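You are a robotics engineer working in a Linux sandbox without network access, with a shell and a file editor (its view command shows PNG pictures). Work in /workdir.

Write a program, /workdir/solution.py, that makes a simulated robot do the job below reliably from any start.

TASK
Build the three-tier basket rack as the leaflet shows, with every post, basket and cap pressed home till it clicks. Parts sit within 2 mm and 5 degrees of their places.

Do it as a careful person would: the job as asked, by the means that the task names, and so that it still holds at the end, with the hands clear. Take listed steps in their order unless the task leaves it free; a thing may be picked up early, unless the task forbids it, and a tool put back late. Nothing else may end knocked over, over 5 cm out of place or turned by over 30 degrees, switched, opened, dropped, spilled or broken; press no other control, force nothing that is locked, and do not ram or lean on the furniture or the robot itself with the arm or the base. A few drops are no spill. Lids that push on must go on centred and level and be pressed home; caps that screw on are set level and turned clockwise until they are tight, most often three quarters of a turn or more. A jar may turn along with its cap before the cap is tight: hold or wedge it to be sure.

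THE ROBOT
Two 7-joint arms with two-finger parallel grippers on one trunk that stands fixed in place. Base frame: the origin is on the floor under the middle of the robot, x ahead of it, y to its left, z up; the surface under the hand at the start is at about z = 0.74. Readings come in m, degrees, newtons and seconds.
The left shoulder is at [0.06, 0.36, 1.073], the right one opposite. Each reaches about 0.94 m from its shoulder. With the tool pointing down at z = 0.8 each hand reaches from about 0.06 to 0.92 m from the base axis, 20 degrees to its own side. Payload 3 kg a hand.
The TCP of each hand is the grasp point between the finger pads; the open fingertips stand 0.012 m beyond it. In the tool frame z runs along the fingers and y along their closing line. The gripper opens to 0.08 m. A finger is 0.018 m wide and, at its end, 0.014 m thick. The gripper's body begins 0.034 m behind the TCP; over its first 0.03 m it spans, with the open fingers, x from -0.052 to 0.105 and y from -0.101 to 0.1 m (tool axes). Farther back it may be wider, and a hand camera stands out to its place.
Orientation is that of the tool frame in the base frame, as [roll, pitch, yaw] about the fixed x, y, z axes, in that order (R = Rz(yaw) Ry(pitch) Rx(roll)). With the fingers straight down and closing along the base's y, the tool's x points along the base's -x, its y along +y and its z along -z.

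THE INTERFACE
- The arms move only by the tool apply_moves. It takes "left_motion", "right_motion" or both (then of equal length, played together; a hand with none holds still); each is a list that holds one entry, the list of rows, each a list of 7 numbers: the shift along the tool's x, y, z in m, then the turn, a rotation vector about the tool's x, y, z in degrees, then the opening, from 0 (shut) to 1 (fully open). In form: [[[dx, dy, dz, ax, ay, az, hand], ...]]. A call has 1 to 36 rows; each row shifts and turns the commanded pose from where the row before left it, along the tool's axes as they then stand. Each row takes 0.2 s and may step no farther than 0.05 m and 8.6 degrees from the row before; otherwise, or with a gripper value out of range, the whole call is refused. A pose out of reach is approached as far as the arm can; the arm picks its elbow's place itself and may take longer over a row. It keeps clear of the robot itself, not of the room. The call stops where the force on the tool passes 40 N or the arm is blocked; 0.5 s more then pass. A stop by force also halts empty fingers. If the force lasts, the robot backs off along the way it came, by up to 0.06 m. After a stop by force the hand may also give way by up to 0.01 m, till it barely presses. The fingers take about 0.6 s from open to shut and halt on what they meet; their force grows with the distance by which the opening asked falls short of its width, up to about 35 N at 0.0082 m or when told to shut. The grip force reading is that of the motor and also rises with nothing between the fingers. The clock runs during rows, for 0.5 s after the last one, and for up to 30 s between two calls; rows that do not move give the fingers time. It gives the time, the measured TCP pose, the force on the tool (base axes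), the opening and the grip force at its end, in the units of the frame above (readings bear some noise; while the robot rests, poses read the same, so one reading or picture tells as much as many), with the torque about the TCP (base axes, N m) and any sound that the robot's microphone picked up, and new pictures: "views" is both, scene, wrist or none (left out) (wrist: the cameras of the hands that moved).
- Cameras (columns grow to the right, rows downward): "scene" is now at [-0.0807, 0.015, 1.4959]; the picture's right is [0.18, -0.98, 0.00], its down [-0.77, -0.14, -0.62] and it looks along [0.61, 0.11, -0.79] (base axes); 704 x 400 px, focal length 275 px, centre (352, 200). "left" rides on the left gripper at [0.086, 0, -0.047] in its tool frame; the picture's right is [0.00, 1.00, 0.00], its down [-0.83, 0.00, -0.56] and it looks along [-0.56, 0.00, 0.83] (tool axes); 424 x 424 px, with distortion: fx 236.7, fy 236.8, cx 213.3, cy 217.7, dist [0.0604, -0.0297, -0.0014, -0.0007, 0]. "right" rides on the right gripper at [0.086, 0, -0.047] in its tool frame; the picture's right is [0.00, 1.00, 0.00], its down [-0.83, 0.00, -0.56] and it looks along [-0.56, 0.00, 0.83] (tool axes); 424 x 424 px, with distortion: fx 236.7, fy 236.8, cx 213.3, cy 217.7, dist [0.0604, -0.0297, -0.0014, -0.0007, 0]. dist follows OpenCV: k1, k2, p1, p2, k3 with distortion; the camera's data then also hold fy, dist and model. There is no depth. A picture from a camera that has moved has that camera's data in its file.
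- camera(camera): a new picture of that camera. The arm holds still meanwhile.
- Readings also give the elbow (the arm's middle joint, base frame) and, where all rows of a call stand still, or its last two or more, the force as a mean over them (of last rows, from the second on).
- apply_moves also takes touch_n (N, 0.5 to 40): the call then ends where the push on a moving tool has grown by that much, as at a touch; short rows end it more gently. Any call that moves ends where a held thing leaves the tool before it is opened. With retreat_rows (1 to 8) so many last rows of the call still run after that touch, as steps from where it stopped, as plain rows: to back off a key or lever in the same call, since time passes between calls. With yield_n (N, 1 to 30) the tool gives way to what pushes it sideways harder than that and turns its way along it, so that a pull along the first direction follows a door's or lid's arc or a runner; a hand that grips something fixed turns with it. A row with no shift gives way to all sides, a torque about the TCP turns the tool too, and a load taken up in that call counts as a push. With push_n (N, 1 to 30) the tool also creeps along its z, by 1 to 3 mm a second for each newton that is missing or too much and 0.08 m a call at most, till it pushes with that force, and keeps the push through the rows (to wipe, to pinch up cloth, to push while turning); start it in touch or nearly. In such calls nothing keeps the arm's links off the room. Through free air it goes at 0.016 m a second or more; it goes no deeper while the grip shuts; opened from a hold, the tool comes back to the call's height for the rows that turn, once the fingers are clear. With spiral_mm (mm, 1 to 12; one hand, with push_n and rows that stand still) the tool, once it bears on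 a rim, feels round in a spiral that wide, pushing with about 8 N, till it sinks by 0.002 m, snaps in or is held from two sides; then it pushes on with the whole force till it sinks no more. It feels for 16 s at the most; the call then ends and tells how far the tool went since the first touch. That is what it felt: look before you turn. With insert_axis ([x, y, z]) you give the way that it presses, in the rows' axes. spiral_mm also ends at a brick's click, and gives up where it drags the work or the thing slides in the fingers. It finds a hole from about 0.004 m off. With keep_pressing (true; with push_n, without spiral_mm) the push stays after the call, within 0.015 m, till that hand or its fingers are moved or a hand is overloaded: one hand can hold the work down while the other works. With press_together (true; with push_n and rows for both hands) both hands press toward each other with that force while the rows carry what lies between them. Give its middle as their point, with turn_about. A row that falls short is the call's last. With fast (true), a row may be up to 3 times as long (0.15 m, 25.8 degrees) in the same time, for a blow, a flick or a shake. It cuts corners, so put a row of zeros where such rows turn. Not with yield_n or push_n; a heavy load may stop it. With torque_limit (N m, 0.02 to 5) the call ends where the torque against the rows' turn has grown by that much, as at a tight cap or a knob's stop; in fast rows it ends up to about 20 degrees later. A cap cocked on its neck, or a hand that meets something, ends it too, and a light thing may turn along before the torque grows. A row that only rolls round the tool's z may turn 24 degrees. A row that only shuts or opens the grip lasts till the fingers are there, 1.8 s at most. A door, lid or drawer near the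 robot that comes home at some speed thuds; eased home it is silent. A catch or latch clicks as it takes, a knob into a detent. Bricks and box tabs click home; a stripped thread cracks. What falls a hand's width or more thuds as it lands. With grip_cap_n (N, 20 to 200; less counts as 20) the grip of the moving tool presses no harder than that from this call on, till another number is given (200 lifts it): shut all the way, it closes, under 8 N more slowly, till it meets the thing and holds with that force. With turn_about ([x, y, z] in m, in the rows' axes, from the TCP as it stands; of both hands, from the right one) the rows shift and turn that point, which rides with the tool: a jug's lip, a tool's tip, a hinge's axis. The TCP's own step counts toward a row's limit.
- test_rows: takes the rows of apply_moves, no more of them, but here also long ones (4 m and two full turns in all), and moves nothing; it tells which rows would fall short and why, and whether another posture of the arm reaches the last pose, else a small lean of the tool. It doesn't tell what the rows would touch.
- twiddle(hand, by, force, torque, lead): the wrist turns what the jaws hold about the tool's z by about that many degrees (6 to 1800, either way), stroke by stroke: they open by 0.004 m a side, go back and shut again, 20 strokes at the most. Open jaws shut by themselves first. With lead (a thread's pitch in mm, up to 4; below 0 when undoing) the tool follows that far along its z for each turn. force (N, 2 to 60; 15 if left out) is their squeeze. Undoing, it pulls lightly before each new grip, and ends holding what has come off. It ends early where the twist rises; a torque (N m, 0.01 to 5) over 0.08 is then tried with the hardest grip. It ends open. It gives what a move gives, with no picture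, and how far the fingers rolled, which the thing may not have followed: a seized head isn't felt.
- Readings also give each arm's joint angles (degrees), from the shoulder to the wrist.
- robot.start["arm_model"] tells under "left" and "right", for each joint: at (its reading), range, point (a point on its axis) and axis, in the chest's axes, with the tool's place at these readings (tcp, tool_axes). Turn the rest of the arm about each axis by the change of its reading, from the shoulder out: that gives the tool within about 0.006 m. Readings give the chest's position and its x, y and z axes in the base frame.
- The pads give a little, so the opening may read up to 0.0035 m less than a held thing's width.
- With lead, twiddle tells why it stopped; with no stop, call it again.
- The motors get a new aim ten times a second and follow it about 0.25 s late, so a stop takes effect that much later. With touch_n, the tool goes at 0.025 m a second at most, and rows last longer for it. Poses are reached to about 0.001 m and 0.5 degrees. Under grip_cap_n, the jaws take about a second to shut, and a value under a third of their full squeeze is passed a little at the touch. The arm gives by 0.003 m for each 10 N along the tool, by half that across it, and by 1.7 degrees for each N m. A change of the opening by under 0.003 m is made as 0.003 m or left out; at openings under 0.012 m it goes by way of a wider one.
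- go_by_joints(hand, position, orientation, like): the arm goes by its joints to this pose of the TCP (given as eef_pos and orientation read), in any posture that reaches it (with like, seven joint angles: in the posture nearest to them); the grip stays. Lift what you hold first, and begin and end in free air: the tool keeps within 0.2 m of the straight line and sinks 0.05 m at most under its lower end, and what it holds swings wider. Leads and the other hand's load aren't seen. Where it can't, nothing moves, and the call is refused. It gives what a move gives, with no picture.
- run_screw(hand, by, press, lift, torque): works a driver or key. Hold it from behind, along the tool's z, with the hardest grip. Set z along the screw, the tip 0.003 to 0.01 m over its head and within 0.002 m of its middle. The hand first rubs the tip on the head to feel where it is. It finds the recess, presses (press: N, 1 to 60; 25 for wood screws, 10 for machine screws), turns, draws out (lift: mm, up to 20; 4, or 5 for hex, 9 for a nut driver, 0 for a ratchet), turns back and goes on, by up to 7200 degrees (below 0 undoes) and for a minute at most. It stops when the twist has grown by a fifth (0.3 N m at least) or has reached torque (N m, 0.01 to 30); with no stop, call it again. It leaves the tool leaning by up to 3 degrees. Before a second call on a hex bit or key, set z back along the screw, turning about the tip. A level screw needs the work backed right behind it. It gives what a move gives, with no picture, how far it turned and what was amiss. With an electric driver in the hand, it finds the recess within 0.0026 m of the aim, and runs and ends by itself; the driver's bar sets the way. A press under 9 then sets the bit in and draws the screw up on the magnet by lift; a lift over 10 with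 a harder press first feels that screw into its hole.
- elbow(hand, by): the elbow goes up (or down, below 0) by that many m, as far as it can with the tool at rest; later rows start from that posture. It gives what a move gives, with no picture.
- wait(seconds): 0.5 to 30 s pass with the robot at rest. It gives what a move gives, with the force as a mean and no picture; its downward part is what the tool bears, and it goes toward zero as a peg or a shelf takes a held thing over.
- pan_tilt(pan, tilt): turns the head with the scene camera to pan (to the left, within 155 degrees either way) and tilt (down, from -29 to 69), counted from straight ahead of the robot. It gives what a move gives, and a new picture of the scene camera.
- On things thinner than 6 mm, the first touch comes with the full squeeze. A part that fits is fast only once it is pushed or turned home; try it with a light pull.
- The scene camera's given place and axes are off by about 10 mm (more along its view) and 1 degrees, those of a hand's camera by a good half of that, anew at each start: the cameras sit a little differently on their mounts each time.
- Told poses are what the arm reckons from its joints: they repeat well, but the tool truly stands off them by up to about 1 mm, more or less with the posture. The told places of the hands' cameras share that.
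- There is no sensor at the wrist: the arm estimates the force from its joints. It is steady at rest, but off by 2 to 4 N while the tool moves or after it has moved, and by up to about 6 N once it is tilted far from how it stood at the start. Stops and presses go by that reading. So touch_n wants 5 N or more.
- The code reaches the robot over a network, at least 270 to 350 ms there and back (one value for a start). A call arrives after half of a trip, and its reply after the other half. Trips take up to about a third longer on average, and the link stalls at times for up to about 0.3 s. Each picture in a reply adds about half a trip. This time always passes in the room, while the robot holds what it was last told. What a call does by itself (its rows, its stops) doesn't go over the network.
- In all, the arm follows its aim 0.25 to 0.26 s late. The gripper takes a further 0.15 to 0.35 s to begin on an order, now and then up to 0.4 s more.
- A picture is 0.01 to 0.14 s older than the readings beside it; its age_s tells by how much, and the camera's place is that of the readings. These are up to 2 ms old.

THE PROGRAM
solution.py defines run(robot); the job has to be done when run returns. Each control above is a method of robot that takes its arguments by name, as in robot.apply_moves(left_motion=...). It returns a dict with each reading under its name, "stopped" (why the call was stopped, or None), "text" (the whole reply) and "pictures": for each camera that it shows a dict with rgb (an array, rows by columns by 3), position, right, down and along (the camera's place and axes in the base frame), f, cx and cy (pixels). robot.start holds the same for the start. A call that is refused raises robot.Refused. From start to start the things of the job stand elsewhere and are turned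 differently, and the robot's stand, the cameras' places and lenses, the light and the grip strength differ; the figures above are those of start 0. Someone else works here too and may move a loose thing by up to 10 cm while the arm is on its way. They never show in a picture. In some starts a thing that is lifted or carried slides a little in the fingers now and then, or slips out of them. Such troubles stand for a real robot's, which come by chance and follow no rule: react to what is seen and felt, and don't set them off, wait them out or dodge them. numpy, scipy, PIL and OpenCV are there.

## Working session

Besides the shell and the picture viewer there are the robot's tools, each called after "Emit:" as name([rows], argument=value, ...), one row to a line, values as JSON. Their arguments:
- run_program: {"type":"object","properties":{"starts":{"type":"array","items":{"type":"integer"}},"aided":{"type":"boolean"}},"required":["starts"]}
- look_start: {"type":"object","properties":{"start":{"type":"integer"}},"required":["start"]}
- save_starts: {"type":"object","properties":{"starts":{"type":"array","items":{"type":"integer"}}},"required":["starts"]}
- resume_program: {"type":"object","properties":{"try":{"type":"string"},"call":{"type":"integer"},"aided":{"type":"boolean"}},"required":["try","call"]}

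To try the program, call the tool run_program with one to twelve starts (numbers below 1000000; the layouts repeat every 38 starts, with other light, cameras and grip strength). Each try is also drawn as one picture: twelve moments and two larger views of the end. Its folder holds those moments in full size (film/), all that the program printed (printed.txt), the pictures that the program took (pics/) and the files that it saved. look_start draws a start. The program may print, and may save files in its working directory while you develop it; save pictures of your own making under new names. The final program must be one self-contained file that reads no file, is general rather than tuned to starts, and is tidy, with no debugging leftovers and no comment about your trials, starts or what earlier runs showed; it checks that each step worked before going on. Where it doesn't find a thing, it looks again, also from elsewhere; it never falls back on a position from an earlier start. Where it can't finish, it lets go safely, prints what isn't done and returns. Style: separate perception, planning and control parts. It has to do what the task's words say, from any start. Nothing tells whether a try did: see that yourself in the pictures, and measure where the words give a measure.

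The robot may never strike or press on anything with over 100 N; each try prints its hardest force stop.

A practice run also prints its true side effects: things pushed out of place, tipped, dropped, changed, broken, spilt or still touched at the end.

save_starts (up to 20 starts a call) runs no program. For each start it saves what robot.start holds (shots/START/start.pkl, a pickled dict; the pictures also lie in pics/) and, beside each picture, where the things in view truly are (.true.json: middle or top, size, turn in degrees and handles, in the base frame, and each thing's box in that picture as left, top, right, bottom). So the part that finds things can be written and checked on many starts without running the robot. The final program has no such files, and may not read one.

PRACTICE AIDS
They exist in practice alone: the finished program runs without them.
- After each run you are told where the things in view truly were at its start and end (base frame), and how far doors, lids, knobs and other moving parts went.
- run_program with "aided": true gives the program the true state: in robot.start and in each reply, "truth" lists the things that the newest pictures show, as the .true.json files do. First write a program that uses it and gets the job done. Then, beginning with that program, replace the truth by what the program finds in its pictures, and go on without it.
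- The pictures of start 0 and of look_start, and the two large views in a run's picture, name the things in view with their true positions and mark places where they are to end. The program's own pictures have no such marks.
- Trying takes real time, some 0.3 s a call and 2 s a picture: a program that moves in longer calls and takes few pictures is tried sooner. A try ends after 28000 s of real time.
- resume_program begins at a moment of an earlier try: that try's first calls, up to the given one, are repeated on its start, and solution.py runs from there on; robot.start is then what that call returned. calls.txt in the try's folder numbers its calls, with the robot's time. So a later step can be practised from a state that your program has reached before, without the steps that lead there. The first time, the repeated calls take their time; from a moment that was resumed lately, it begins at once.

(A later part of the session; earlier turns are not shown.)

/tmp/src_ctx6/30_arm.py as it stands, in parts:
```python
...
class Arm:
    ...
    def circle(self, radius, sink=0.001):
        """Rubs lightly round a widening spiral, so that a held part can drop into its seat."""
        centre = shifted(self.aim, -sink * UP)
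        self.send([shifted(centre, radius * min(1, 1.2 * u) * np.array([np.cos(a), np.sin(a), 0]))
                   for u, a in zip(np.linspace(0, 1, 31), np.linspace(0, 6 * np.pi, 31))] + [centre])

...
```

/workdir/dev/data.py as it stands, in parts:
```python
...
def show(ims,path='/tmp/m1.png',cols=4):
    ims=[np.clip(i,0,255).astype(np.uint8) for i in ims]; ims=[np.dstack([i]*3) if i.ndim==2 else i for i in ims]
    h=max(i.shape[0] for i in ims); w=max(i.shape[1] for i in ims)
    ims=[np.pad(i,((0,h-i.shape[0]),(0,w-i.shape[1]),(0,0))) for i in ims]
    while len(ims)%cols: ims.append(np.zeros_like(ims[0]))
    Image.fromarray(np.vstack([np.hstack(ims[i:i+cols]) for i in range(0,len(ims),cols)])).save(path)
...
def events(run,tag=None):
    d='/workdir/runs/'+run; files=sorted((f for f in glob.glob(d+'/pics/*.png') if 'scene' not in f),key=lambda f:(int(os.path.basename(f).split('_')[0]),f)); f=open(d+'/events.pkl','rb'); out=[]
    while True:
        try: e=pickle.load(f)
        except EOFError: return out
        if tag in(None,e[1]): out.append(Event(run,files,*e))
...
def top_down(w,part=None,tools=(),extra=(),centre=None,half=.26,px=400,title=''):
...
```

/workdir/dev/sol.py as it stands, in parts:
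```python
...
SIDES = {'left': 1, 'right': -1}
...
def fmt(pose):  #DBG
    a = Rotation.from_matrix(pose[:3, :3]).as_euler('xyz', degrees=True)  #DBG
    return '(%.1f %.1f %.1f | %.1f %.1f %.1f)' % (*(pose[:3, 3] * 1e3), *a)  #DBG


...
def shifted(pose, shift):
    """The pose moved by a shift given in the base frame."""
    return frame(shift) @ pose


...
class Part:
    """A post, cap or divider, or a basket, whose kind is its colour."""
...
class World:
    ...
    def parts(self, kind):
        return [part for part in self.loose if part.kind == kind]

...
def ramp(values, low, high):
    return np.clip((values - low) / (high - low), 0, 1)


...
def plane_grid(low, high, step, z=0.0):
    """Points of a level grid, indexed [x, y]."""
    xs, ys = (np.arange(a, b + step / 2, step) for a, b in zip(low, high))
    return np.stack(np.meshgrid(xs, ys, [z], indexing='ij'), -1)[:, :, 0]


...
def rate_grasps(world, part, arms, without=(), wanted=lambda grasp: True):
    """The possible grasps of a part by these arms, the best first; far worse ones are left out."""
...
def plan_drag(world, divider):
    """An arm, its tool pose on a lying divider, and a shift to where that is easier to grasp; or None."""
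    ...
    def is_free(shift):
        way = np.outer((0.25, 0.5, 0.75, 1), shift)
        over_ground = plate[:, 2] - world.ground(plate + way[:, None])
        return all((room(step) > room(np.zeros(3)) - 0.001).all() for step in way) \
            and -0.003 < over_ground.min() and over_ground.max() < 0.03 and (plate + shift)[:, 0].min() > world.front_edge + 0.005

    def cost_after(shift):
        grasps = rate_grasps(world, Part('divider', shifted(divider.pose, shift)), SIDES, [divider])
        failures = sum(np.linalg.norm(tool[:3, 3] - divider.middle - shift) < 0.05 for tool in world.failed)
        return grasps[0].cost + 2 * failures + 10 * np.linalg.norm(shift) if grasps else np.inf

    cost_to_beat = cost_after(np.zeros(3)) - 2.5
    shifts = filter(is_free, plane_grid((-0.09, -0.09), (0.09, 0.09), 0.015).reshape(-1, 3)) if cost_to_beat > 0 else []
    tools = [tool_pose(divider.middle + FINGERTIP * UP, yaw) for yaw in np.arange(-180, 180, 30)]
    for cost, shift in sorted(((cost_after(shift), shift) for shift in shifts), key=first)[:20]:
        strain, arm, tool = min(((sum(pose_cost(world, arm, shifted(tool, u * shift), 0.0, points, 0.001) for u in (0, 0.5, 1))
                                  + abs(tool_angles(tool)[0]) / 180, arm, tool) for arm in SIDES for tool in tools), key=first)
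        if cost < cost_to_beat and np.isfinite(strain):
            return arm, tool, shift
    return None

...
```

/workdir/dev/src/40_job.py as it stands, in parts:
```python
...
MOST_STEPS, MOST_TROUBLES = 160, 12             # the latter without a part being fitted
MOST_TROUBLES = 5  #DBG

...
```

```bash
cd /workdir/dev; cat src/05_world.py; cat src/21_room.py
```

```text
def block(low, high, step=0.008):
    """Points that fill a box."""
    axes = [np.linspace(a, b, int(np.ceil((b - a) / step)) + 1) for a, b in zip(low, high)]
    return np.stack(np.meshgrid(*axes), -1).reshape(-1, 3)


def basket_points():
    points = block((*-BASKET_HALF, 0), (*BASKET_HALF, SOCKET_HEIGHT))
    x, y, z = np.abs(points).T
    points[:, 2] = np.where(x < 0.06, np.minimum(z, RIM_HEIGHT), z)
    return points[(x > 0.1) | (y > 0.06) | (z == 0)]


COLOURS = ('blue', 'pink', 'yellow')
LEAFLET = ['blue'] + 4 * ['post'] + ['pink'] + 4 * ['post'] + ['yellow'] + 4 * ['cap'] + 2 * ['divider']
POINTS = {'post': rings([(POST_RADIUS, z) for z in np.linspace(0, POST_LENGTH, 12)], 6),
          'cap': rings(CAP_PROFILE, 8),
          'divider': block((-0.058, 0, 0), (0.058, 0, DIVIDER_HEIGHT)),
          **dict.fromkeys(COLOURS, basket_points())}
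HOLDER_POINTS = np.vstack([rings([(0.011, 0.004), (0.011, 0.011)], 8) + post for post in BOARD_POSTS]
                          + [rings([(0.0105, 0.006)], 8) + ring for ring in BOARD_RINGS]
                          + [block((-0.005, -0.061, 0.004), (0.005, 0.061, 0.011))])


def footprint_distance(pose, points):
    """The level distance of points from a basket's outline."""
    beyond = np.abs(transform(inverse(pose), points)[..., :2]) - BASKET_HALF
    return np.linalg.norm(np.maximum(beyond, 0), axis=-1)


def name_of(kind):
    return kind + ' basket' if kind in COLOURS else kind


@dataclass(eq=False)
class Part:
    """A post, cap or divider, or a basket, whose kind is its colour."""
    kind: str
    pose: np.ndarray
    inspected: bool = False                             # whether it was seen from close by

    @property
    def middle(self):
        return transform(self.pose, MIDDLES.get(self.kind, 0.02 * UP))

    def points(self):
        return transform(self.pose, POINTS[self.kind])

    def bodies(self):
        return [transform(self.pose, body) for body in BODIES.get(self.kind, [BASKET_HULL])]


def lies_in(basket, part):
    return part.kind not in COLOURS and footprint_distance(basket.pose, part.middle) == 0 \
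        and part.middle[2] > basket.pose[2, 3] + 0.004


@dataclass
class World:
    """What is known about the table."""
    table: float = TABLE_GUESS
    front_edge: float = 0.0
    bare: np.ndarray = None                             # map of where bare wood was seen
    scenery: np.ndarray = None                          # points of things that are not ours
    boards: list = field(default_factory=list)
    loose: list = field(default_factory=list)
    spots: list = field(default_factory=list)           # pale things that await a closer look
    doubted: list = field(default_factory=list)         # finds that a closer look did not bear out
    failed: list = field(default_factory=list)          # tool poses at which a grasp or a look did not work
    site: np.ndarray = None                             # where the rack is meant to stand
    rack: np.ndarray = None                             # pose of the rack's top basket; before that, its site
    tiers: int = 0
    unpressed: bool = False                             # that basket has not clicked yet
    filled: list = field(default_factory=list)          # that basket's sockets with a post or cap
    slotted: list = field(default_factory=list)         # its slots with a divider

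    @property
    def middle(self):
        """The point midway between the places of the two dividers."""
        return np.mean([board[:3, 3] for board in self.boards], 0)

    @property
    def holders(self):
        """The places of the posts on the boards."""
        return np.vstack([transform(board, BOARD_POSTS) for board in self.boards])

    @property
    def back_edge(self):
        """The x beyond which no parts are looked for."""
        return max(board[0, 3] for board in self.boards) + 0.34

    def within_bounds(self, point):
        """Whether a point lies where parts are looked for."""
        nearest_scenery = np.linalg.norm(self.scenery[:, :2] - point[:2], axis=1).min(initial=1.0)
        return nearest_scenery > 0.03 and self.front_edge < point[0] < self.back_edge \
            and abs(point[1] - self.middle[1]) < 0.65

    def left_to_do(self):
        """The kinds of the parts that are not home yet, in the leaflet's order."""
        done = max(0, 5 * self.tiers - 4) + len(self.filled) + len(self.slotted) - self.unpressed
        return LEAFLET[done:]

    def next_kind(self):
        return next(iter(self.left_to_do()), None)

    def next_tier(self):
        return shifted(self.rack, TIER_PITCH * UP) if self.tiers else self.rack

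    def floor_height(self):
        return self.table + FOOT_HEIGHT + (self.tiers - 1) * TIER_PITCH

    def add_tier(self, basket):
        self.tiers, self.filled = self.tiers + 1, []
        self.put(basket)

    def give_up_tier(self):
        """Counts a top basket that will not go home among the loose parts again."""
        self.tiers, self.filled, self.unpressed = self.tiers - 1, list(range(4)), False
        self.loose.append(Part(COLOURS[self.tiers], self.rack))
        self.rack = at_height(self.rack, self.floor_height())

    def parts(self, kind):
        return [part for part in self.loose if part.kind == kind]

    def missing(self):
        """The kinds of small parts of which fewer are known than are still needed."""
        return [kind for kind in ('post', 'cap', 'divider') if len(self.parts(kind)) < self.left_to_do().count(kind)]

    def in_a_basket(self, part):
        return any(lies_in(basket, part) for basket in self.baskets())

    def known_at(self, point):
        """Whether a small part that is known already takes up this point."""
        return any(np.linalg.norm(part.points() - point, axis=1).min() < 0.012
                   for part in self.loose + self.rack_parts() if part.kind not in COLOURS)

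    def board_depth(self, points):
        """How far inside a board's outline the points are; negative outside."""
        local = [transform(inverse(board), points)[..., :2] for board in self.boards]
        return np.max([np.minimum(xy - BOARD_LOW, BOARD_HIGH - xy).min(-1) for xy in local], 0)

    def baskets(self):
        """The baskets that are open to the top: the loose ones, and the rack's top one."""
        top = [Part(COLOURS[self.tiers - 1], self.rack)] if self.tiers else []
        return [part for part in self.loose if part.kind in COLOURS] + top

    def in_rack(self, part):
        return part.kind in COLOURS[:self.tiers]

    def bulk(self, basket):
        """The points of a loose basket, or of the whole rack."""
        return np.vstack([part.points() for part in (self.rack_parts() if self.in_rack(basket) else [basket])])

    def with_shift(self, basket, shift):
        """The world as it would be with a loose basket, or the whole rack, shifted."""
        if self.in_rack(basket):
            return replace(self, rack=shifted(self.rack, shift))
        return replace(self, loose=[Part(part.kind, shifted(part.pose, shift)) if part.kind == basket.kind else part
                                    for part in self.loose])

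    def take(self, part):
        self.loose = [other for other in self.loose if other is not part]

    def put(self, part):
        if self.in_rack(part):
            self.rack = level_frame((*part.pose[:2, 3], self.floor_height()), yaw_of(part.pose))
        else:
            self.loose.append(part)

    def ground(self, points, margin=0.0):
        """The height of the table, board or basket floor at the points; the margin widens the latter two."""
        height = self.table + BOARD_HEIGHT * (self.board_depth(points) > -margin)
        for basket in self.baskets():
            local = transform(inverse(basket.pose), points)
            height = np.where((np.abs(local[..., :2]) < FLOOR_HALF + margin).all(-1),
                              points[..., 2] - local[..., 2] + FLOOR_HALF_THICKNESS, height)
        return height

    def surfaces_at(self, point, doubt):
        """The heights that the ground may have at a point, if that is doubtful by so much."""
        return {round(float(self.ground(point, margin)), 3) for margin in (doubt, -doubt)}

    def seat(self, kind, place):
        """The pose of a part that is home in a socket or slot of the top basket."""
        if kind == 'divider':
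            return self.rack @ level_frame((place * SLOT_OFFSET, 0, FLOOR_HALF_THICKNESS), 90)
        return self.rack @ frame(SOCKETS[place] - SPIGOTS[kind] * UP)

    def open_places(self, kind):
        if kind == 'divider':
            return [slot for slot in (1, -1) if slot not in self.slotted]
        return [socket for socket in range(4) if socket not in self.filled]

    def rack_parts(self):
        parts = []
        for tier in range(self.tiers):
            below = (tier + 1 - self.tiers) * TIER_PITCH * UP
            parts.append(Part(COLOURS[tier], shifted(self.rack, below)))
            kind = 'cap' if tier == 2 else 'post'
            sockets = self.filled if tier + 1 == self.tiers else range(4)
            parts += [Part(kind, shifted(self.seat(kind, socket), below)) for socket in sockets]
        return parts + [Part('divider', self.seat('divider', slot)) for slot in self.slotted]

    def obstacles(self, without=()):
        colours = [part.kind for part in without if part.kind in COLOURS]
        return np.vstack([part.points() for part in self.loose + self.rack_parts()
                          if part not in without and part.kind not in colours]
                         + [transform(board, HOLDER_POINTS) for board in self.boards]
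                         + [spot + POINTS['cap'] for spot in self.spots] + [self.scenery])


def hand_boxes(opening):
    """The hand as boxes in the tool frame, (low, high); the two finger ends come first."""
    half = opening / 2
    return np.array([((-0.009, half, -0.012), (0.009, half + 0.014, FINGERTIP)),
                     ((-0.009, -half - 0.014, -0.012), (0.009, -half, FINGERTIP)),
                     ((-0.011, half + 0.004, -0.034), (0.011, half + 0.026, -0.014)),
                     ((-0.011, -half - 0.026, -0.034), (0.011, -half - 0.004, -0.014)),
                     ((-0.035, -0.102, -0.11), (0.035, 0.102, -0.034)),
                     ((-0.052, -0.05, -0.11), (0.105, 0.05, -0.034)),
                     ((-0.06, -0.06, -0.26), (0.06, 0.06, -0.11))])


def box_distance(boxes, tool, points, ample=0.03):
    """The least distance between the points and boxes that ride on the tool; negative inside."""
    local = tool[:3, :3].T @ (points - tool[:3, 3]).T
    low, high = boxes.transpose(1, 2, 0)[..., None]
    local = local[:, ((local > low.min(1) - ample) & (local < high.max(1) + ample)).all(0)]
    beyond = np.maximum(low - local[:, None], local[:, None] - high)
    distance = np.sqrt((np.maximum(beyond, 0) ** 2).sum(0)) + np.minimum(beyond.max(0), 0)
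    return distance.min(initial=ample)


def clearance(arm, tool, opening, points, load=None):
    """The room left around the hand, its load and the forearm."""
    boxes = hand_boxes(opening)
    if load is not None:
        boxes = np.vstack([boxes, [[load.points().min(0), load.points().max(0)]]])
    wrist = transform(tool, (0, 0, -0.207))
    toward_elbow = unit(unit(SHOULDERS[arm] - wrist) + 0.2 * UP)
    forearm = wrist + np.outer((0.088, 0.17, 0.25), toward_elbow)
    high = points[points[:, 2] > wrist[2] - 0.12]
    return min(box_distance(boxes, tool, points),
               np.linalg.norm(high[:, None] - forearm, axis=2).min(initial=1.0) - 0.07)


def height_over_ground(world, tool, boxes):
    corners = transform(tool, np.vstack([box(low, high) for low, high in boxes]))
    return (corners[:, 2] - world.ground(corners, 0.003)).min()


def pose_cost(world, arm, tool, opening, points, least_room=0.003):
    """How cramped and strained the arm is at a pose; infinite where it cannot be."""
    reach = reach_margin(arm, tool)
    aside = transform(tool, [(0, 0, 0), (0, 0, -0.2)])[:, 1] - world.middle[1]
    if reach < 0 or np.abs(aside).max() > WORK_WIDTH \
            or height_over_ground(world, tool, hand_boxes(opening)[2:]) < 0.003:
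        return np.inf
    room = clearance(arm, tool, opening, points)
    if room < least_room:
        return np.inf
    across = max(0.0, -SIDES[arm] * aside[0])
    folded = stretch(arm, shifted(tool, 0.03 * UP)) < EASY_STRETCH
    return (2 * (1 - ramp(room, 0, 0.02)) ** 2 + 2 * (room < 0.003) + 1 - ramp(reach, 0, 0.05) + 16 * folded
            + 3 * across + (np.inf if across > MOST_ACROSS else 10 * max(0.0, across - 0.15)))


def nearest_free_pose(world, arm, pose, opening, load):
    """The pose, drawn into the arm's reach, and raised if something is in the way there."""
    points = world.obstacles() if world.boards else np.zeros((0, 3))
    pose = within_reach(arm, pose)
    while pose[2, 3] < world.table + 0.42 and clearance(arm, pose, opening, points, load) < 0:
        log('   raised', fmt(pose))  #DBG
        pose = within_reach(arm, shifted(pose, 0.02 * UP))
    return pose


def tool_path(arm, start, goal, step=0.042, turn=7.5, pivot=(0, 0, 0)):
    """Evenly spaced poses up to the goal, along which the pivot goes straight."""
    ends = [wrist_angles(arm, pose) for pose in (start, goal)]
    points = [transform(pose, pivot) for pose in (start, goal)]
    sweep = np.linalg.norm(ends[1] - ends[0])
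    length = np.linalg.norm(points[1] - points[0]) + np.radians(sweep) * np.linalg.norm(pivot)
    count = max(1, int(np.ceil(length / step)), int(np.ceil(sweep / turn)))
    poses = [tool_pose(points[0] + u * (points[1] - points[0]), *(ends[0] + u * (ends[1] - ends[0])))
             @ frame(-np.asarray(pivot)) for u in np.arange(1, count + 1) / count]
    return [within_reach(arm, pose, start, goal) for pose in poses]


def plan_route(world, arm, start, goal, opening, load, pivot):
    """Waypoints that pass over everything on the way. A load is carried no higher than need be."""
    points = world.obstacles() if world.boards else np.zeros((0, 3))
    track = [start, *tool_path(arm, start, goal, 0.04, 7.5, pivot)]

    def raised(pose, z):
        return within_reach(arm, at_height(pose, z), pose, start, goal)

    def free_height(pose):
        z = world.table + CARRY_HEIGHT + load.points()[:, 2].max() if load else \
            max(pose[2, 3], world.table + (0.135 if world.boards else 0.22))
        while z < world.table + 0.42 and clearance(arm, raised(pose, z), opening, points, load) < 0.025:
            z += 0.015
        return z

    heights = ndimage.maximum_filter([free_height(pose) for pose in track], 3)
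    heights[[0, -1]] = np.maximum(heights[[0, -1]], (start[2, 3], goal[2, 3]))
    steps = np.arange(len(track))
    heights = (heights - CLIMB * np.abs(steps[:, None] - steps)).max(1)
    waypoints = [start, *map(raised, track, heights), goal]
    return [pose for before, pose in zip(waypoints, waypoints[1:])
            if not np.allclose(before, pose, atol=1e-5)] or [goal]
```

```bash
cd /workdir/dev; cat > /tmp/a.py <<'EOF'
from data import *
import sol; sol.log=lambda *a:None
ims=[]
for run,t in (('043_start204',1112),('043_start204',1250)):
    w=min(events(run,'state'),key=lambda e:abs(e.clock-t)).world; w.site=w.rack; w.failed=[]
    for d in w.parts('divider'):
        p=plan_drag(w,d); g=rate_grasps(w,d,SIDES); print(t,fmt(d.pose),g and round(g[0].cost,1),p and (p[0],p[2]))
        if not p and not g:
            ims.append(top_down(w,d,half=.2,px=500))
            for sh in plane_grid((-0.15, -0.15), (0.15, 0.15), 0.03).reshape(-1,3):
                gg=rate_grasps(w,Part('divider',shifted(d.pose,sh)),SIDES,[d])
                if gg: cv2.circle(ims[-1],(int(250-sh[1]*1250),int(250-sh[0]*1250)),4,(0,0,255),-1)
show(ims,cols=3)
EOF
./py -W ignore /tmp/a.py
```

```text
1112 (462.7 422.9 741.7 | 89.1 -0.4 -92.0) [] None
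1112 (476.9 -282.4 751.3 | 89.7 -0.1 -90.5) [] None
1250 (462.6 423.0 742.4 | 89.7 -0.2 -91.9) [] None
1250 (474.3 -364.6 756.7 | 104.6 0.1 -88.2) 0.0 None
```

View /tmp/m1.png

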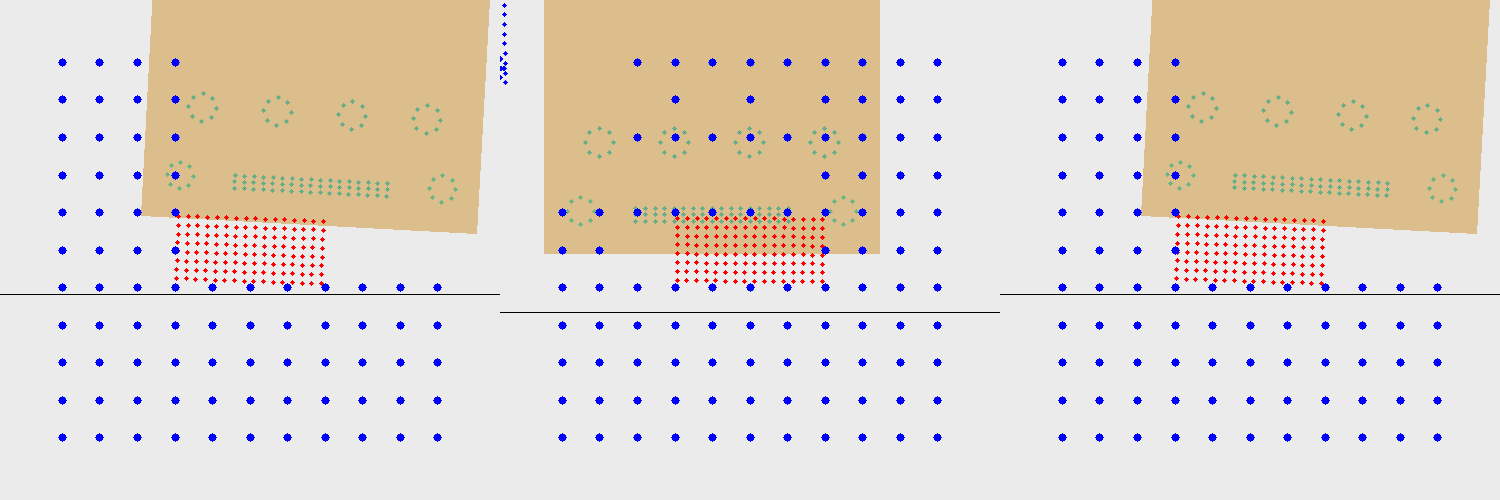

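```bash
cd /workdir/dev; ./pe <<'EOF'
sub('22_plans.py','''            and -0.003 < over_ground.min() and over_ground.max() < 0.03 and (plate + shift)[:, 0].min() > world.front_edge + 0.005
''','''            and -0.003 < over_ground.min() and over_ground.max() < 0.03 and (divider.middle + shift)[0] > world.front_edge + 0.015
''')
sub('22_plans.py','''        return grasps[0].cost + 2 * failures + 10 * np.linalg.norm(shift) if grasps else np.inf
''','''        overhang = ramp(world.front_edge - (plate + shift)[:, 0].min(), -0.015, 0.015)
        return grasps[0].cost + 2 * failures + 10 * np.linalg.norm(shift) + 6 * overhang * shift.any() if grasps else np.inf
''')
sub('22_plans.py','plane_grid((-0.09, -0.09), (0.09, 0.09), 0.015)','plane_grid((-0.12, -0.12), (0.12, 0.12), 0.012)')
EOF
cat > /tmp/a.py <<'EOF'
from data import *
import sol; sol.log=lambda *a:None
for run,t in (('042_start204',1056),('043_start204',929),('043_start204',955),('043_start204',1112),('043_start204',1250)):
    w=min(events(run,'state'),key=lambda e:abs(e.clock-t)).world; w.site=w.rack; w.failed=[]
    for d in w.parts('divider'):
        t0=time.time(); p=plan_drag(w,d); t0=time.time()-t0; g=rate_grasps(w,d,SIDES); print(t,fmt(d.pose),g and round(g[0].cost,1),p and (p[0],p[2]), p and round(rate_grasps(w,Part('divider',shifted(d.pose,p[2])),SIDES,[d])[0].cost,1),round(t0,1))
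EOF
./py -W ignore /tmp/a.py; cat src/30_arm.py; cat injres
```

```text
1056 (477.5 373.2 755.1 | 103.9 -0.7 -91.8) [] ('left', array([-0.012, -0.036,  0.   ])) 0.7 0.9
929 (472.5 371.6 753.7 | 102.1 -0.3 -92.7) [] ('left', array([-0.   ,  0.108,  0.   ])) 0.0 0.9
929 (476.6 -254.2 750.8 | 88.7 0.3 -90.8) [] ('right', array([-0.024, -0.036,  0.   ])) 1.1 0.4
955 (476.6 -254.2 750.8 | 88.7 0.3 -90.8) [] ('right', array([-0.024, -0.036,  0.   ])) 1.1 0.3
955 (473.9 343.6 754.6 | 103.0 -0.3 -91.9) [] ('left', array([-0.   ,  0.072,  0.   ])) 0.9 0.7
1112 (462.7 422.9 741.7 | 89.1 -0.4 -92.0) [] ('left', array([-0.012,  0.06 ,  0.   ])) 0.0 0.3
1112 (476.9 -282.4 751.3 | 89.7 -0.1 -90.5) [] ('right', array([-0.024, -0.   ,  0.   ])) 3.2 0.3
1250 (462.6 423.0 742.4 | 89.7 -0.2 -91.9) [] ('left', array([-0.012,  0.06 ,  0.   ])) 0.0 0.3
1250 (474.3 -364.6 756.7 | 104.6 0.1 -88.2) 0.0 None None 0.0
# ======================================================================================
# Control: one arm
# ======================================================================================

class Trouble(Exception):
    """A step did not work out as planned."""


class Missing(Trouble):
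    """A thing is not where it was thought to be, so the table has to be looked at again."""


class Arm:
    """Turns target poses into rows, and keeps track of the pose that was last commanded."""

    MAX_ROWS = 36

    def __init__(self, robot, name):
        self.robot, self.name, self.side = robot, name, SIDES[name]
        self.mount = np.zeros(6)                        # how the hand camera sits off its told place
        self.gains = None                               # and its white balance
        self.load = None                                # the held part, posed in the tool frame
        self.held_gap = 0.0
        self.taken_at = None                            # the tool's pose when it picked that part up
        self.clicks = 0
        self.read(robot.start)
        self.aim = self.pose.copy()
        self.opening = min(self.gap, FULL_GAP)

    def read(self, reply):
        self.pose = frame(reply[self.name + '_eef_pos'])
        angles = reply[self.name + '_orientation']
        self.pose[:3, :3] = Rotation.from_euler('xyz', angles, degrees=True).as_matrix()
        self.gap = reply[self.name + '_finger_gap']
        self.joints, self.elbow = reply[self.name + '_joint angles'], reply[self.name + '_elbow']
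        self.stopped = reply['stopped']
        self.clicks += 'snap' in str(reply.get('heard'))
        global CLOCK; CLOCK = reply['clock']  #DBG
        self.force = reply[self.name + '_ft_force']  #DBG
        if reply.get('heard'): log('   heard', reply['heard'])  #DBG
        if self.stopped and 'as much as was asked' not in self.stopped: log('   STOP', self.stopped, fmt(self.pose), self.gap)  #DBG
        extra = [l for l in reply['text'].split('\n') if l and not l.startswith(('clock', 'left', 'right', 'chest', 'head', 'stopped', 'heard', 'truth'))]  #DBG
        if extra and reply['clock'] > 0: log('   TEXT', str(extra)[:300])  #DBG

    def look(self):
        return View(self.robot.camera(camera=self.name)['pictures'][self.name], self)

    def rows(self, poses):
        moves = [inverse(before) @ after for before, after in zip([self.aim, *poses], poses)]
        return np.array([[*move[:3, 3], *Rotation.from_matrix(move[:3, :3]).as_rotvec(degrees=True), self.opening / FULL_GAP]
                         for move in moves])

    def would_fall_short(self, poses):
        verdict = self.robot.test_rows(**{self.name + '_motion': [self.rows(poses).tolist()]})
        if 'would fall short' in verdict['text']: log('   SHORT', verdict['text'][:200], fmt(poses[0]))  #DBG
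        return 'would fall short' in verdict['text']

    def send(self, poses, **options):
        """Plays one row for each pose. False if the robot stopped it."""
        for part in np.array_split(self.rows(poses), -(-len(poses) // self.MAX_ROWS)):
            self.read(self.robot.apply_moves(**{self.name + '_motion': [part.tolist()]}, **options))
            if self.stopped:
                break
        self.aim = (self.pose if self.stopped else poses[-1]).copy()
        if self.load and self.gap < self.held_gap - min(0.008, 0.6 * self.held_gap):
            kind, self.load = self.load.kind, None
            raise Missing(f'the {name_of(kind)} slipped out of the fingers')
        return not self.stopped

    def move(self, *goals, step=0.042, pivot=(0, 0, 0)):
        """Goes through the goals in free air; a long way is gone in stages, with an eye on the elbow."""
        poses = [pose for start, goal in zip([self.aim, *goals], goals)
                 for pose in tool_path(self.name, start, goal, step, pivot=pivot)]
        far = len(poses) > 8 or difference(self.aim, poses[-1])[0] > 0.075
        while poses:
            stages = -(-len(poses) // (3 if self.awkward() else 11)) if far else 1
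            count = -(-len(poses) // stages)
            count = 1 if far and self.would_fall_short(poses[:count]) else count
            stage, poses = poses[:count], poses[count:]
            arrived = self.send(stage + stage[-1:])
            if far:
                self.raise_elbow()
            if not arrived:
                raise Missing(f'the {self.name} arm met something on its way')
            distance, angle = difference(self.aim, self.pose)
            if distance > 0.002 or angle > 1: log('   off', len(poses), round(distance * 1e3, 1), round(angle, 1), fmt(self.aim), self.joints)  #DBG
            if distance > 0.001 or angle > 0.6:
                self.aim = self.pose.copy()
                poses = poses and tool_path(self.name, self.aim, poses[0], step, pivot=pivot) + poses[1:]
            if distance > (0.025 if poses else 0.008) or angle > (12 if poses else 4):
                raise Trouble(f'the {self.name} arm fell short of its goal')

    def twist(self):
        """How far the upper arm is turned about itself."""
        return abs(self.joints[2])

    def awkward(self):
        """Whether the arm is in a posture from which the elbow may swing out fast."""
        return self.twist() > 45 or elbow_swing(self.name, self.pose, self.elbow) > 0.055

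    def raise_elbow(self):
        """Brings back an elbow that has swung aside, where it could meet the wall."""
        for _ in range(3):
            swing = elbow_swing(self.name, self.pose, self.elbow)
            if -0.12 < swing < 0.05 or stretch(self.name, self.pose) < 0.26:
                return
            self.read(self.robot.elbow(hand=self.name, by=0.2))
            log('   elbow', self.name, round(swing, 2), '->', round(elbow_swing(self.name, self.pose, self.elbow), 2), np.round(self.joints[:3]))  #DBG
            if abs(elbow_swing(self.name, self.pose, self.elbow) - swing) < 0.01:
                return

    def untwist(self):
        """Takes up the easy posture again if the upper arm has turned over."""
        if self.twist() > 70:
            log('   untwist', self.name, self.joints)  #DBG
            angles = Rotation.from_matrix(self.aim[:3, :3]).as_euler('xyz', degrees=True)
            with contextlib.suppress(self.robot.Refused):
                self.read(self.robot.go_by_joints(hand=self.name, position=self.aim[:3, 3].tolist(),
                                                  orientation=angles.tolist(), like=easy_joints(self.name, self.aim)))
            self.aim = self.pose.copy()

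    def approach(self, goal, pivot=(0, 0, 0)):
        """Comes down onto the goal, making up on the way for what the arm trails its aim by."""
        self.move(shifted(goal, 0.008 * UP), step=0.02, pivot=pivot)
        self.aim = self.pose.copy()
        self.move(goal, step=0.004, pivot=pivot)

    def feel(self, goal, force, step=0.0015):
        """Goes straight to the goal until the push has grown by the force. True at such a touch."""
        start = self.aim
        if self.send(tool_path(self.name, start, goal, step), touch_n=force):
            return False
        way = unit(goal[:3, 3] - start[:3, 3])
        self.aim = shifted(start, way * (way @ (self.pose[:3, 3] - start[:3, 3])))
        return True

    def push_down(self, depth, force, step=0.0015):
        return self.feel(shifted(self.aim, -depth * UP), force, step)

    def press_till_click(self, depth, forces):
        """Pushes down with one force after the other. True once a click was heard."""
        clicks = self.clicks
        for force in forces:
            if self.clicks == clicks:
                self.push_down(depth, force, step=0.002)
                log('   press', force, fmt(self.pose), self.gap)  #DBG
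        return self.clicks > clicks

    def wipe(self, shift, force):
        """Moves along what the fingers touch, pressing on it with the force."""
        self.send(tool_path(self.name, self.aim, shifted(self.aim, shift), 0.003), push_n=force)
        self.aim = self.pose.copy()

    def rise(self, height, step=0.02):
        self.move(shifted(self.aim, height * UP), step=step)

    def wiggle(self, radius, turn, heights):
        """Goes round a widening spiral, turning to and fro, between two heights over the present one.

        That lets a held basket drop onto its posts, or come free of them.
        """
        centre, u = self.aim[:3, 3], np.linspace(0, 1, 31)
        radii, angles = radius * np.r_[np.minimum(1, 1.2 * u), 0], 6 * np.pi * np.r_[u, 0]
        shifts = np.column_stack([radii * np.cos(angles), radii * np.sin(angles), np.linspace(*heights, 32)])
        self.send([level_frame(centre + shift, yaw) @ frame(-centre) @ self.aim
                   for shift, yaw in zip(shifts, turn * np.sin(2 * angles / 3))])

    def rock_down(self, z, force):
        """Lowers a held plate to the height z, turning it to and fro so that it finds its way."""
        start, rows = self.aim, np.arange(max(6, int((self.aim[2, 3] - z) / 0.0005)))[::-1]
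        if not self.send([at_height(start, z + 0.0005 * row) @ frame(rotvec=np.radians(2) * np.sin(row * np.pi / 3) * UP)
                          for row in rows], touch_n=force):
            self.send([at_height(start, self.aim[2, 3])])

    def wait(self, seconds):
        self.read(self.robot.wait(seconds=seconds))

    def set_opening(self, opening):
        self.opening = opening
        self.send([self.aim] * 3)

    def grip(self, part, width):
        """Shuts the fingers on a part of this width. True if they hold it."""
        self.set_opening(0.0)
        log('   grip', part.kind, self.gap, self.force)  #DBG
        if not max(width - 0.005, 0.0003) < self.gap < width + 0.004:
            return False
        self.load, self.held_gap = Part(part.kind, inverse(self.pose) @ part.pose), self.gap
        self.taken_at = self.pose.copy()
        return True

    def release(self):
        """Opens the fingers, and returns the part that they held."""
        part, self.load = Part(self.load.kind, self.pose @ self.load.pose), None
        self.set_opening(self.held_gap + 0.018)
        return part


#!/bin/bash
# injres RUN CLOCK SEED 'HAZARD' 'MOST' STOP
cd /workdir/dev; (echo "SEED, HAZARD, DROP_MOST, STOP_AT = $3, $4, $5, ${6:-None}"; cat inject_resume.txt) > /tmp/exp.py; python3 resume.py $1 $2 /tmp/exp.py
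```

```bash
cd /workdir/dev; sed -i 's/^MOST_TROUBLES = 5  #DBG/MOST_TROUBLES = 8  #DBG/' src/40_job.py; cp -r src /tmp/src_ctx7; python3 build.py final; tail -3 /workdir/solution.py; timeout 570 ./py -W ignore dry.py 2>&1 | tail -45 | cut -c1-200
```

```text
    builder.finish()
    left_to_do = builder.world.left_to_do()
    print('Not done: ' + ', '.join(left_to_do) + '.' if left_to_do else 'The rack is built.')
0 left 0 sim 607 aside 1 ho 2 raised 0 rim 1 room 0.004 left t=168 pink | reach -0.063 right t=437 cap []
1 left 0 sim 563 aside 0 ho 0 raised 0 rim 0 room -0.005 left t=177 pink | reach -0.008 left t=179 pink []
2 left 0 sim 555 aside 0 ho 0 raised 0 rim 0  []
3 left 0 sim 574 aside 1 ho 0 raised 0 rim 1  []
4 left 0 sim 681 aside 4 ho 0 raised 0 rim 0 reach 0.004 right t=633 divider []
5 left 0 sim 570 aside 0 ho 0 raised 0 rim 0  []
6 left 0 sim 601 aside 2 ho 0 raised 0 rim 0 room 0.003 left t=419 cap []
7 left 0 sim 629 aside 3 ho 0 raised 0 rim 0 room 0.003 right t=43 post []
8 left 0 sim 588 aside 1 ho 0 raised 0 rim 0 room 0.003 left t=171 pink | reach -0.001 left t=171 pink []
9 left 0 sim 579 aside 1 ho 0 raised 0 rim 0 room 0.001 right t=311 yellow []
10 left 0 sim 554 aside 0 ho 0 raised 0 rim 1 reach -0.007 left t=173 pink []
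11 left 0 sim 675 aside 5 ho 0 raised 0 rim 0 room -0.005 left t=175 pink []
12 left 0 sim 587 aside 1 ho 0 raised 0 rim 1 room 0.003 right t=404 cap []
13 left 0 sim 622 aside 1 ho 2 raised 0 rim 0 room 0.006 left t=154 pink | reach -0.055 right t=449 cap []
14 left 0 sim 582 aside 1 ho 0 raised 0 rim 2 reach 0.004 right t=307 yellow []
15 left 0 sim 581 aside 1 ho 0 raised 0 rim 0 reach 0.000 right t=330 yellow []
16 left 0 sim 590 aside 2 ho 0 raised 0 rim 0 room -0.004 left t=397 cap []
17 left 0 sim 590 aside 1 ho 0 raised 0 rim 2 reach 0.002 right t=307 yellow []
18 left 0 sim 555 aside 0 ho 0 raised 0 rim 2  []
19 left 0 sim 667 aside 3 ho 2 raised 0 rim 0 room 0.003 right t=119 post | reach -0.054 right t=495 cap []
20 left 0 sim 621 aside 2 ho 0 raised 0 rim 0  []
21 left 0 sim 562 aside 0 ho 0 raised 0 rim 0 reach 0.004 left t=146 pink []
22 left 0 sim 558 aside 0 ho 0 raised 0 rim 0 reach 0.005 right t=303 yellow []
23 left 0 sim 614 aside 2 ho 0 raised 2 rim 0 room 0.003 left t=206 pink | reach -0.004 right t=357 yellow []
24 left 0 sim 554 aside 0 ho 0 raised 0 rim 0 reach -0.005 left t=164 pink []
25 left 0 sim 677 aside 2 ho 4 raised 0 rim 0 reach -0.053 right t=411 cap []
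26 left 0 sim 583 aside 1 ho 0 raised 0 rim 0  []
27 left 0 sim 594 aside 1 ho 0 raised 0 rim 0 reach -0.005 left t=197 pink []
28 left 0 sim 561 aside 1 ho 0 raised 0 rim 0  []
29 left 0 sim 583 aside 1 ho 0 raised 0 rim 1 room 0.002 left t=439 cap []
30 left 0 sim 592 aside 1 ho 0 raised 0 rim 0 reach 0.006 right t=321 yellow []
31 left 0 sim 647 aside 3 ho 2 raised 0 rim 1 reach -0.045 right t=476 cap []
32 left 0 sim 589 aside 1 ho 0 raised 0 rim 0 room 0.005 left t=170 pink | reach -0.002 right t=330 yellow []
33 left 0 sim 565 aside 0 ho 0 raised 0 rim 1 room 0.005 right t=15 blue | reach -0.008 left t=176 pink []
34 left 0 sim 684 aside 3 ho 2 raised 0 rim 1 reach -0.053 right t=29 blue []
35 left 0 sim 554 aside 0 ho 0 raised 0 rim 0  []
36 left 0 sim 563 aside 0 ho 0 raised 0 rim 0  []
37 left 0 sim 688 aside 3 ho 2 raised 0 rim 0 room 0.003 left t=11 blue | reach -0.044 left t=500 cap []
```

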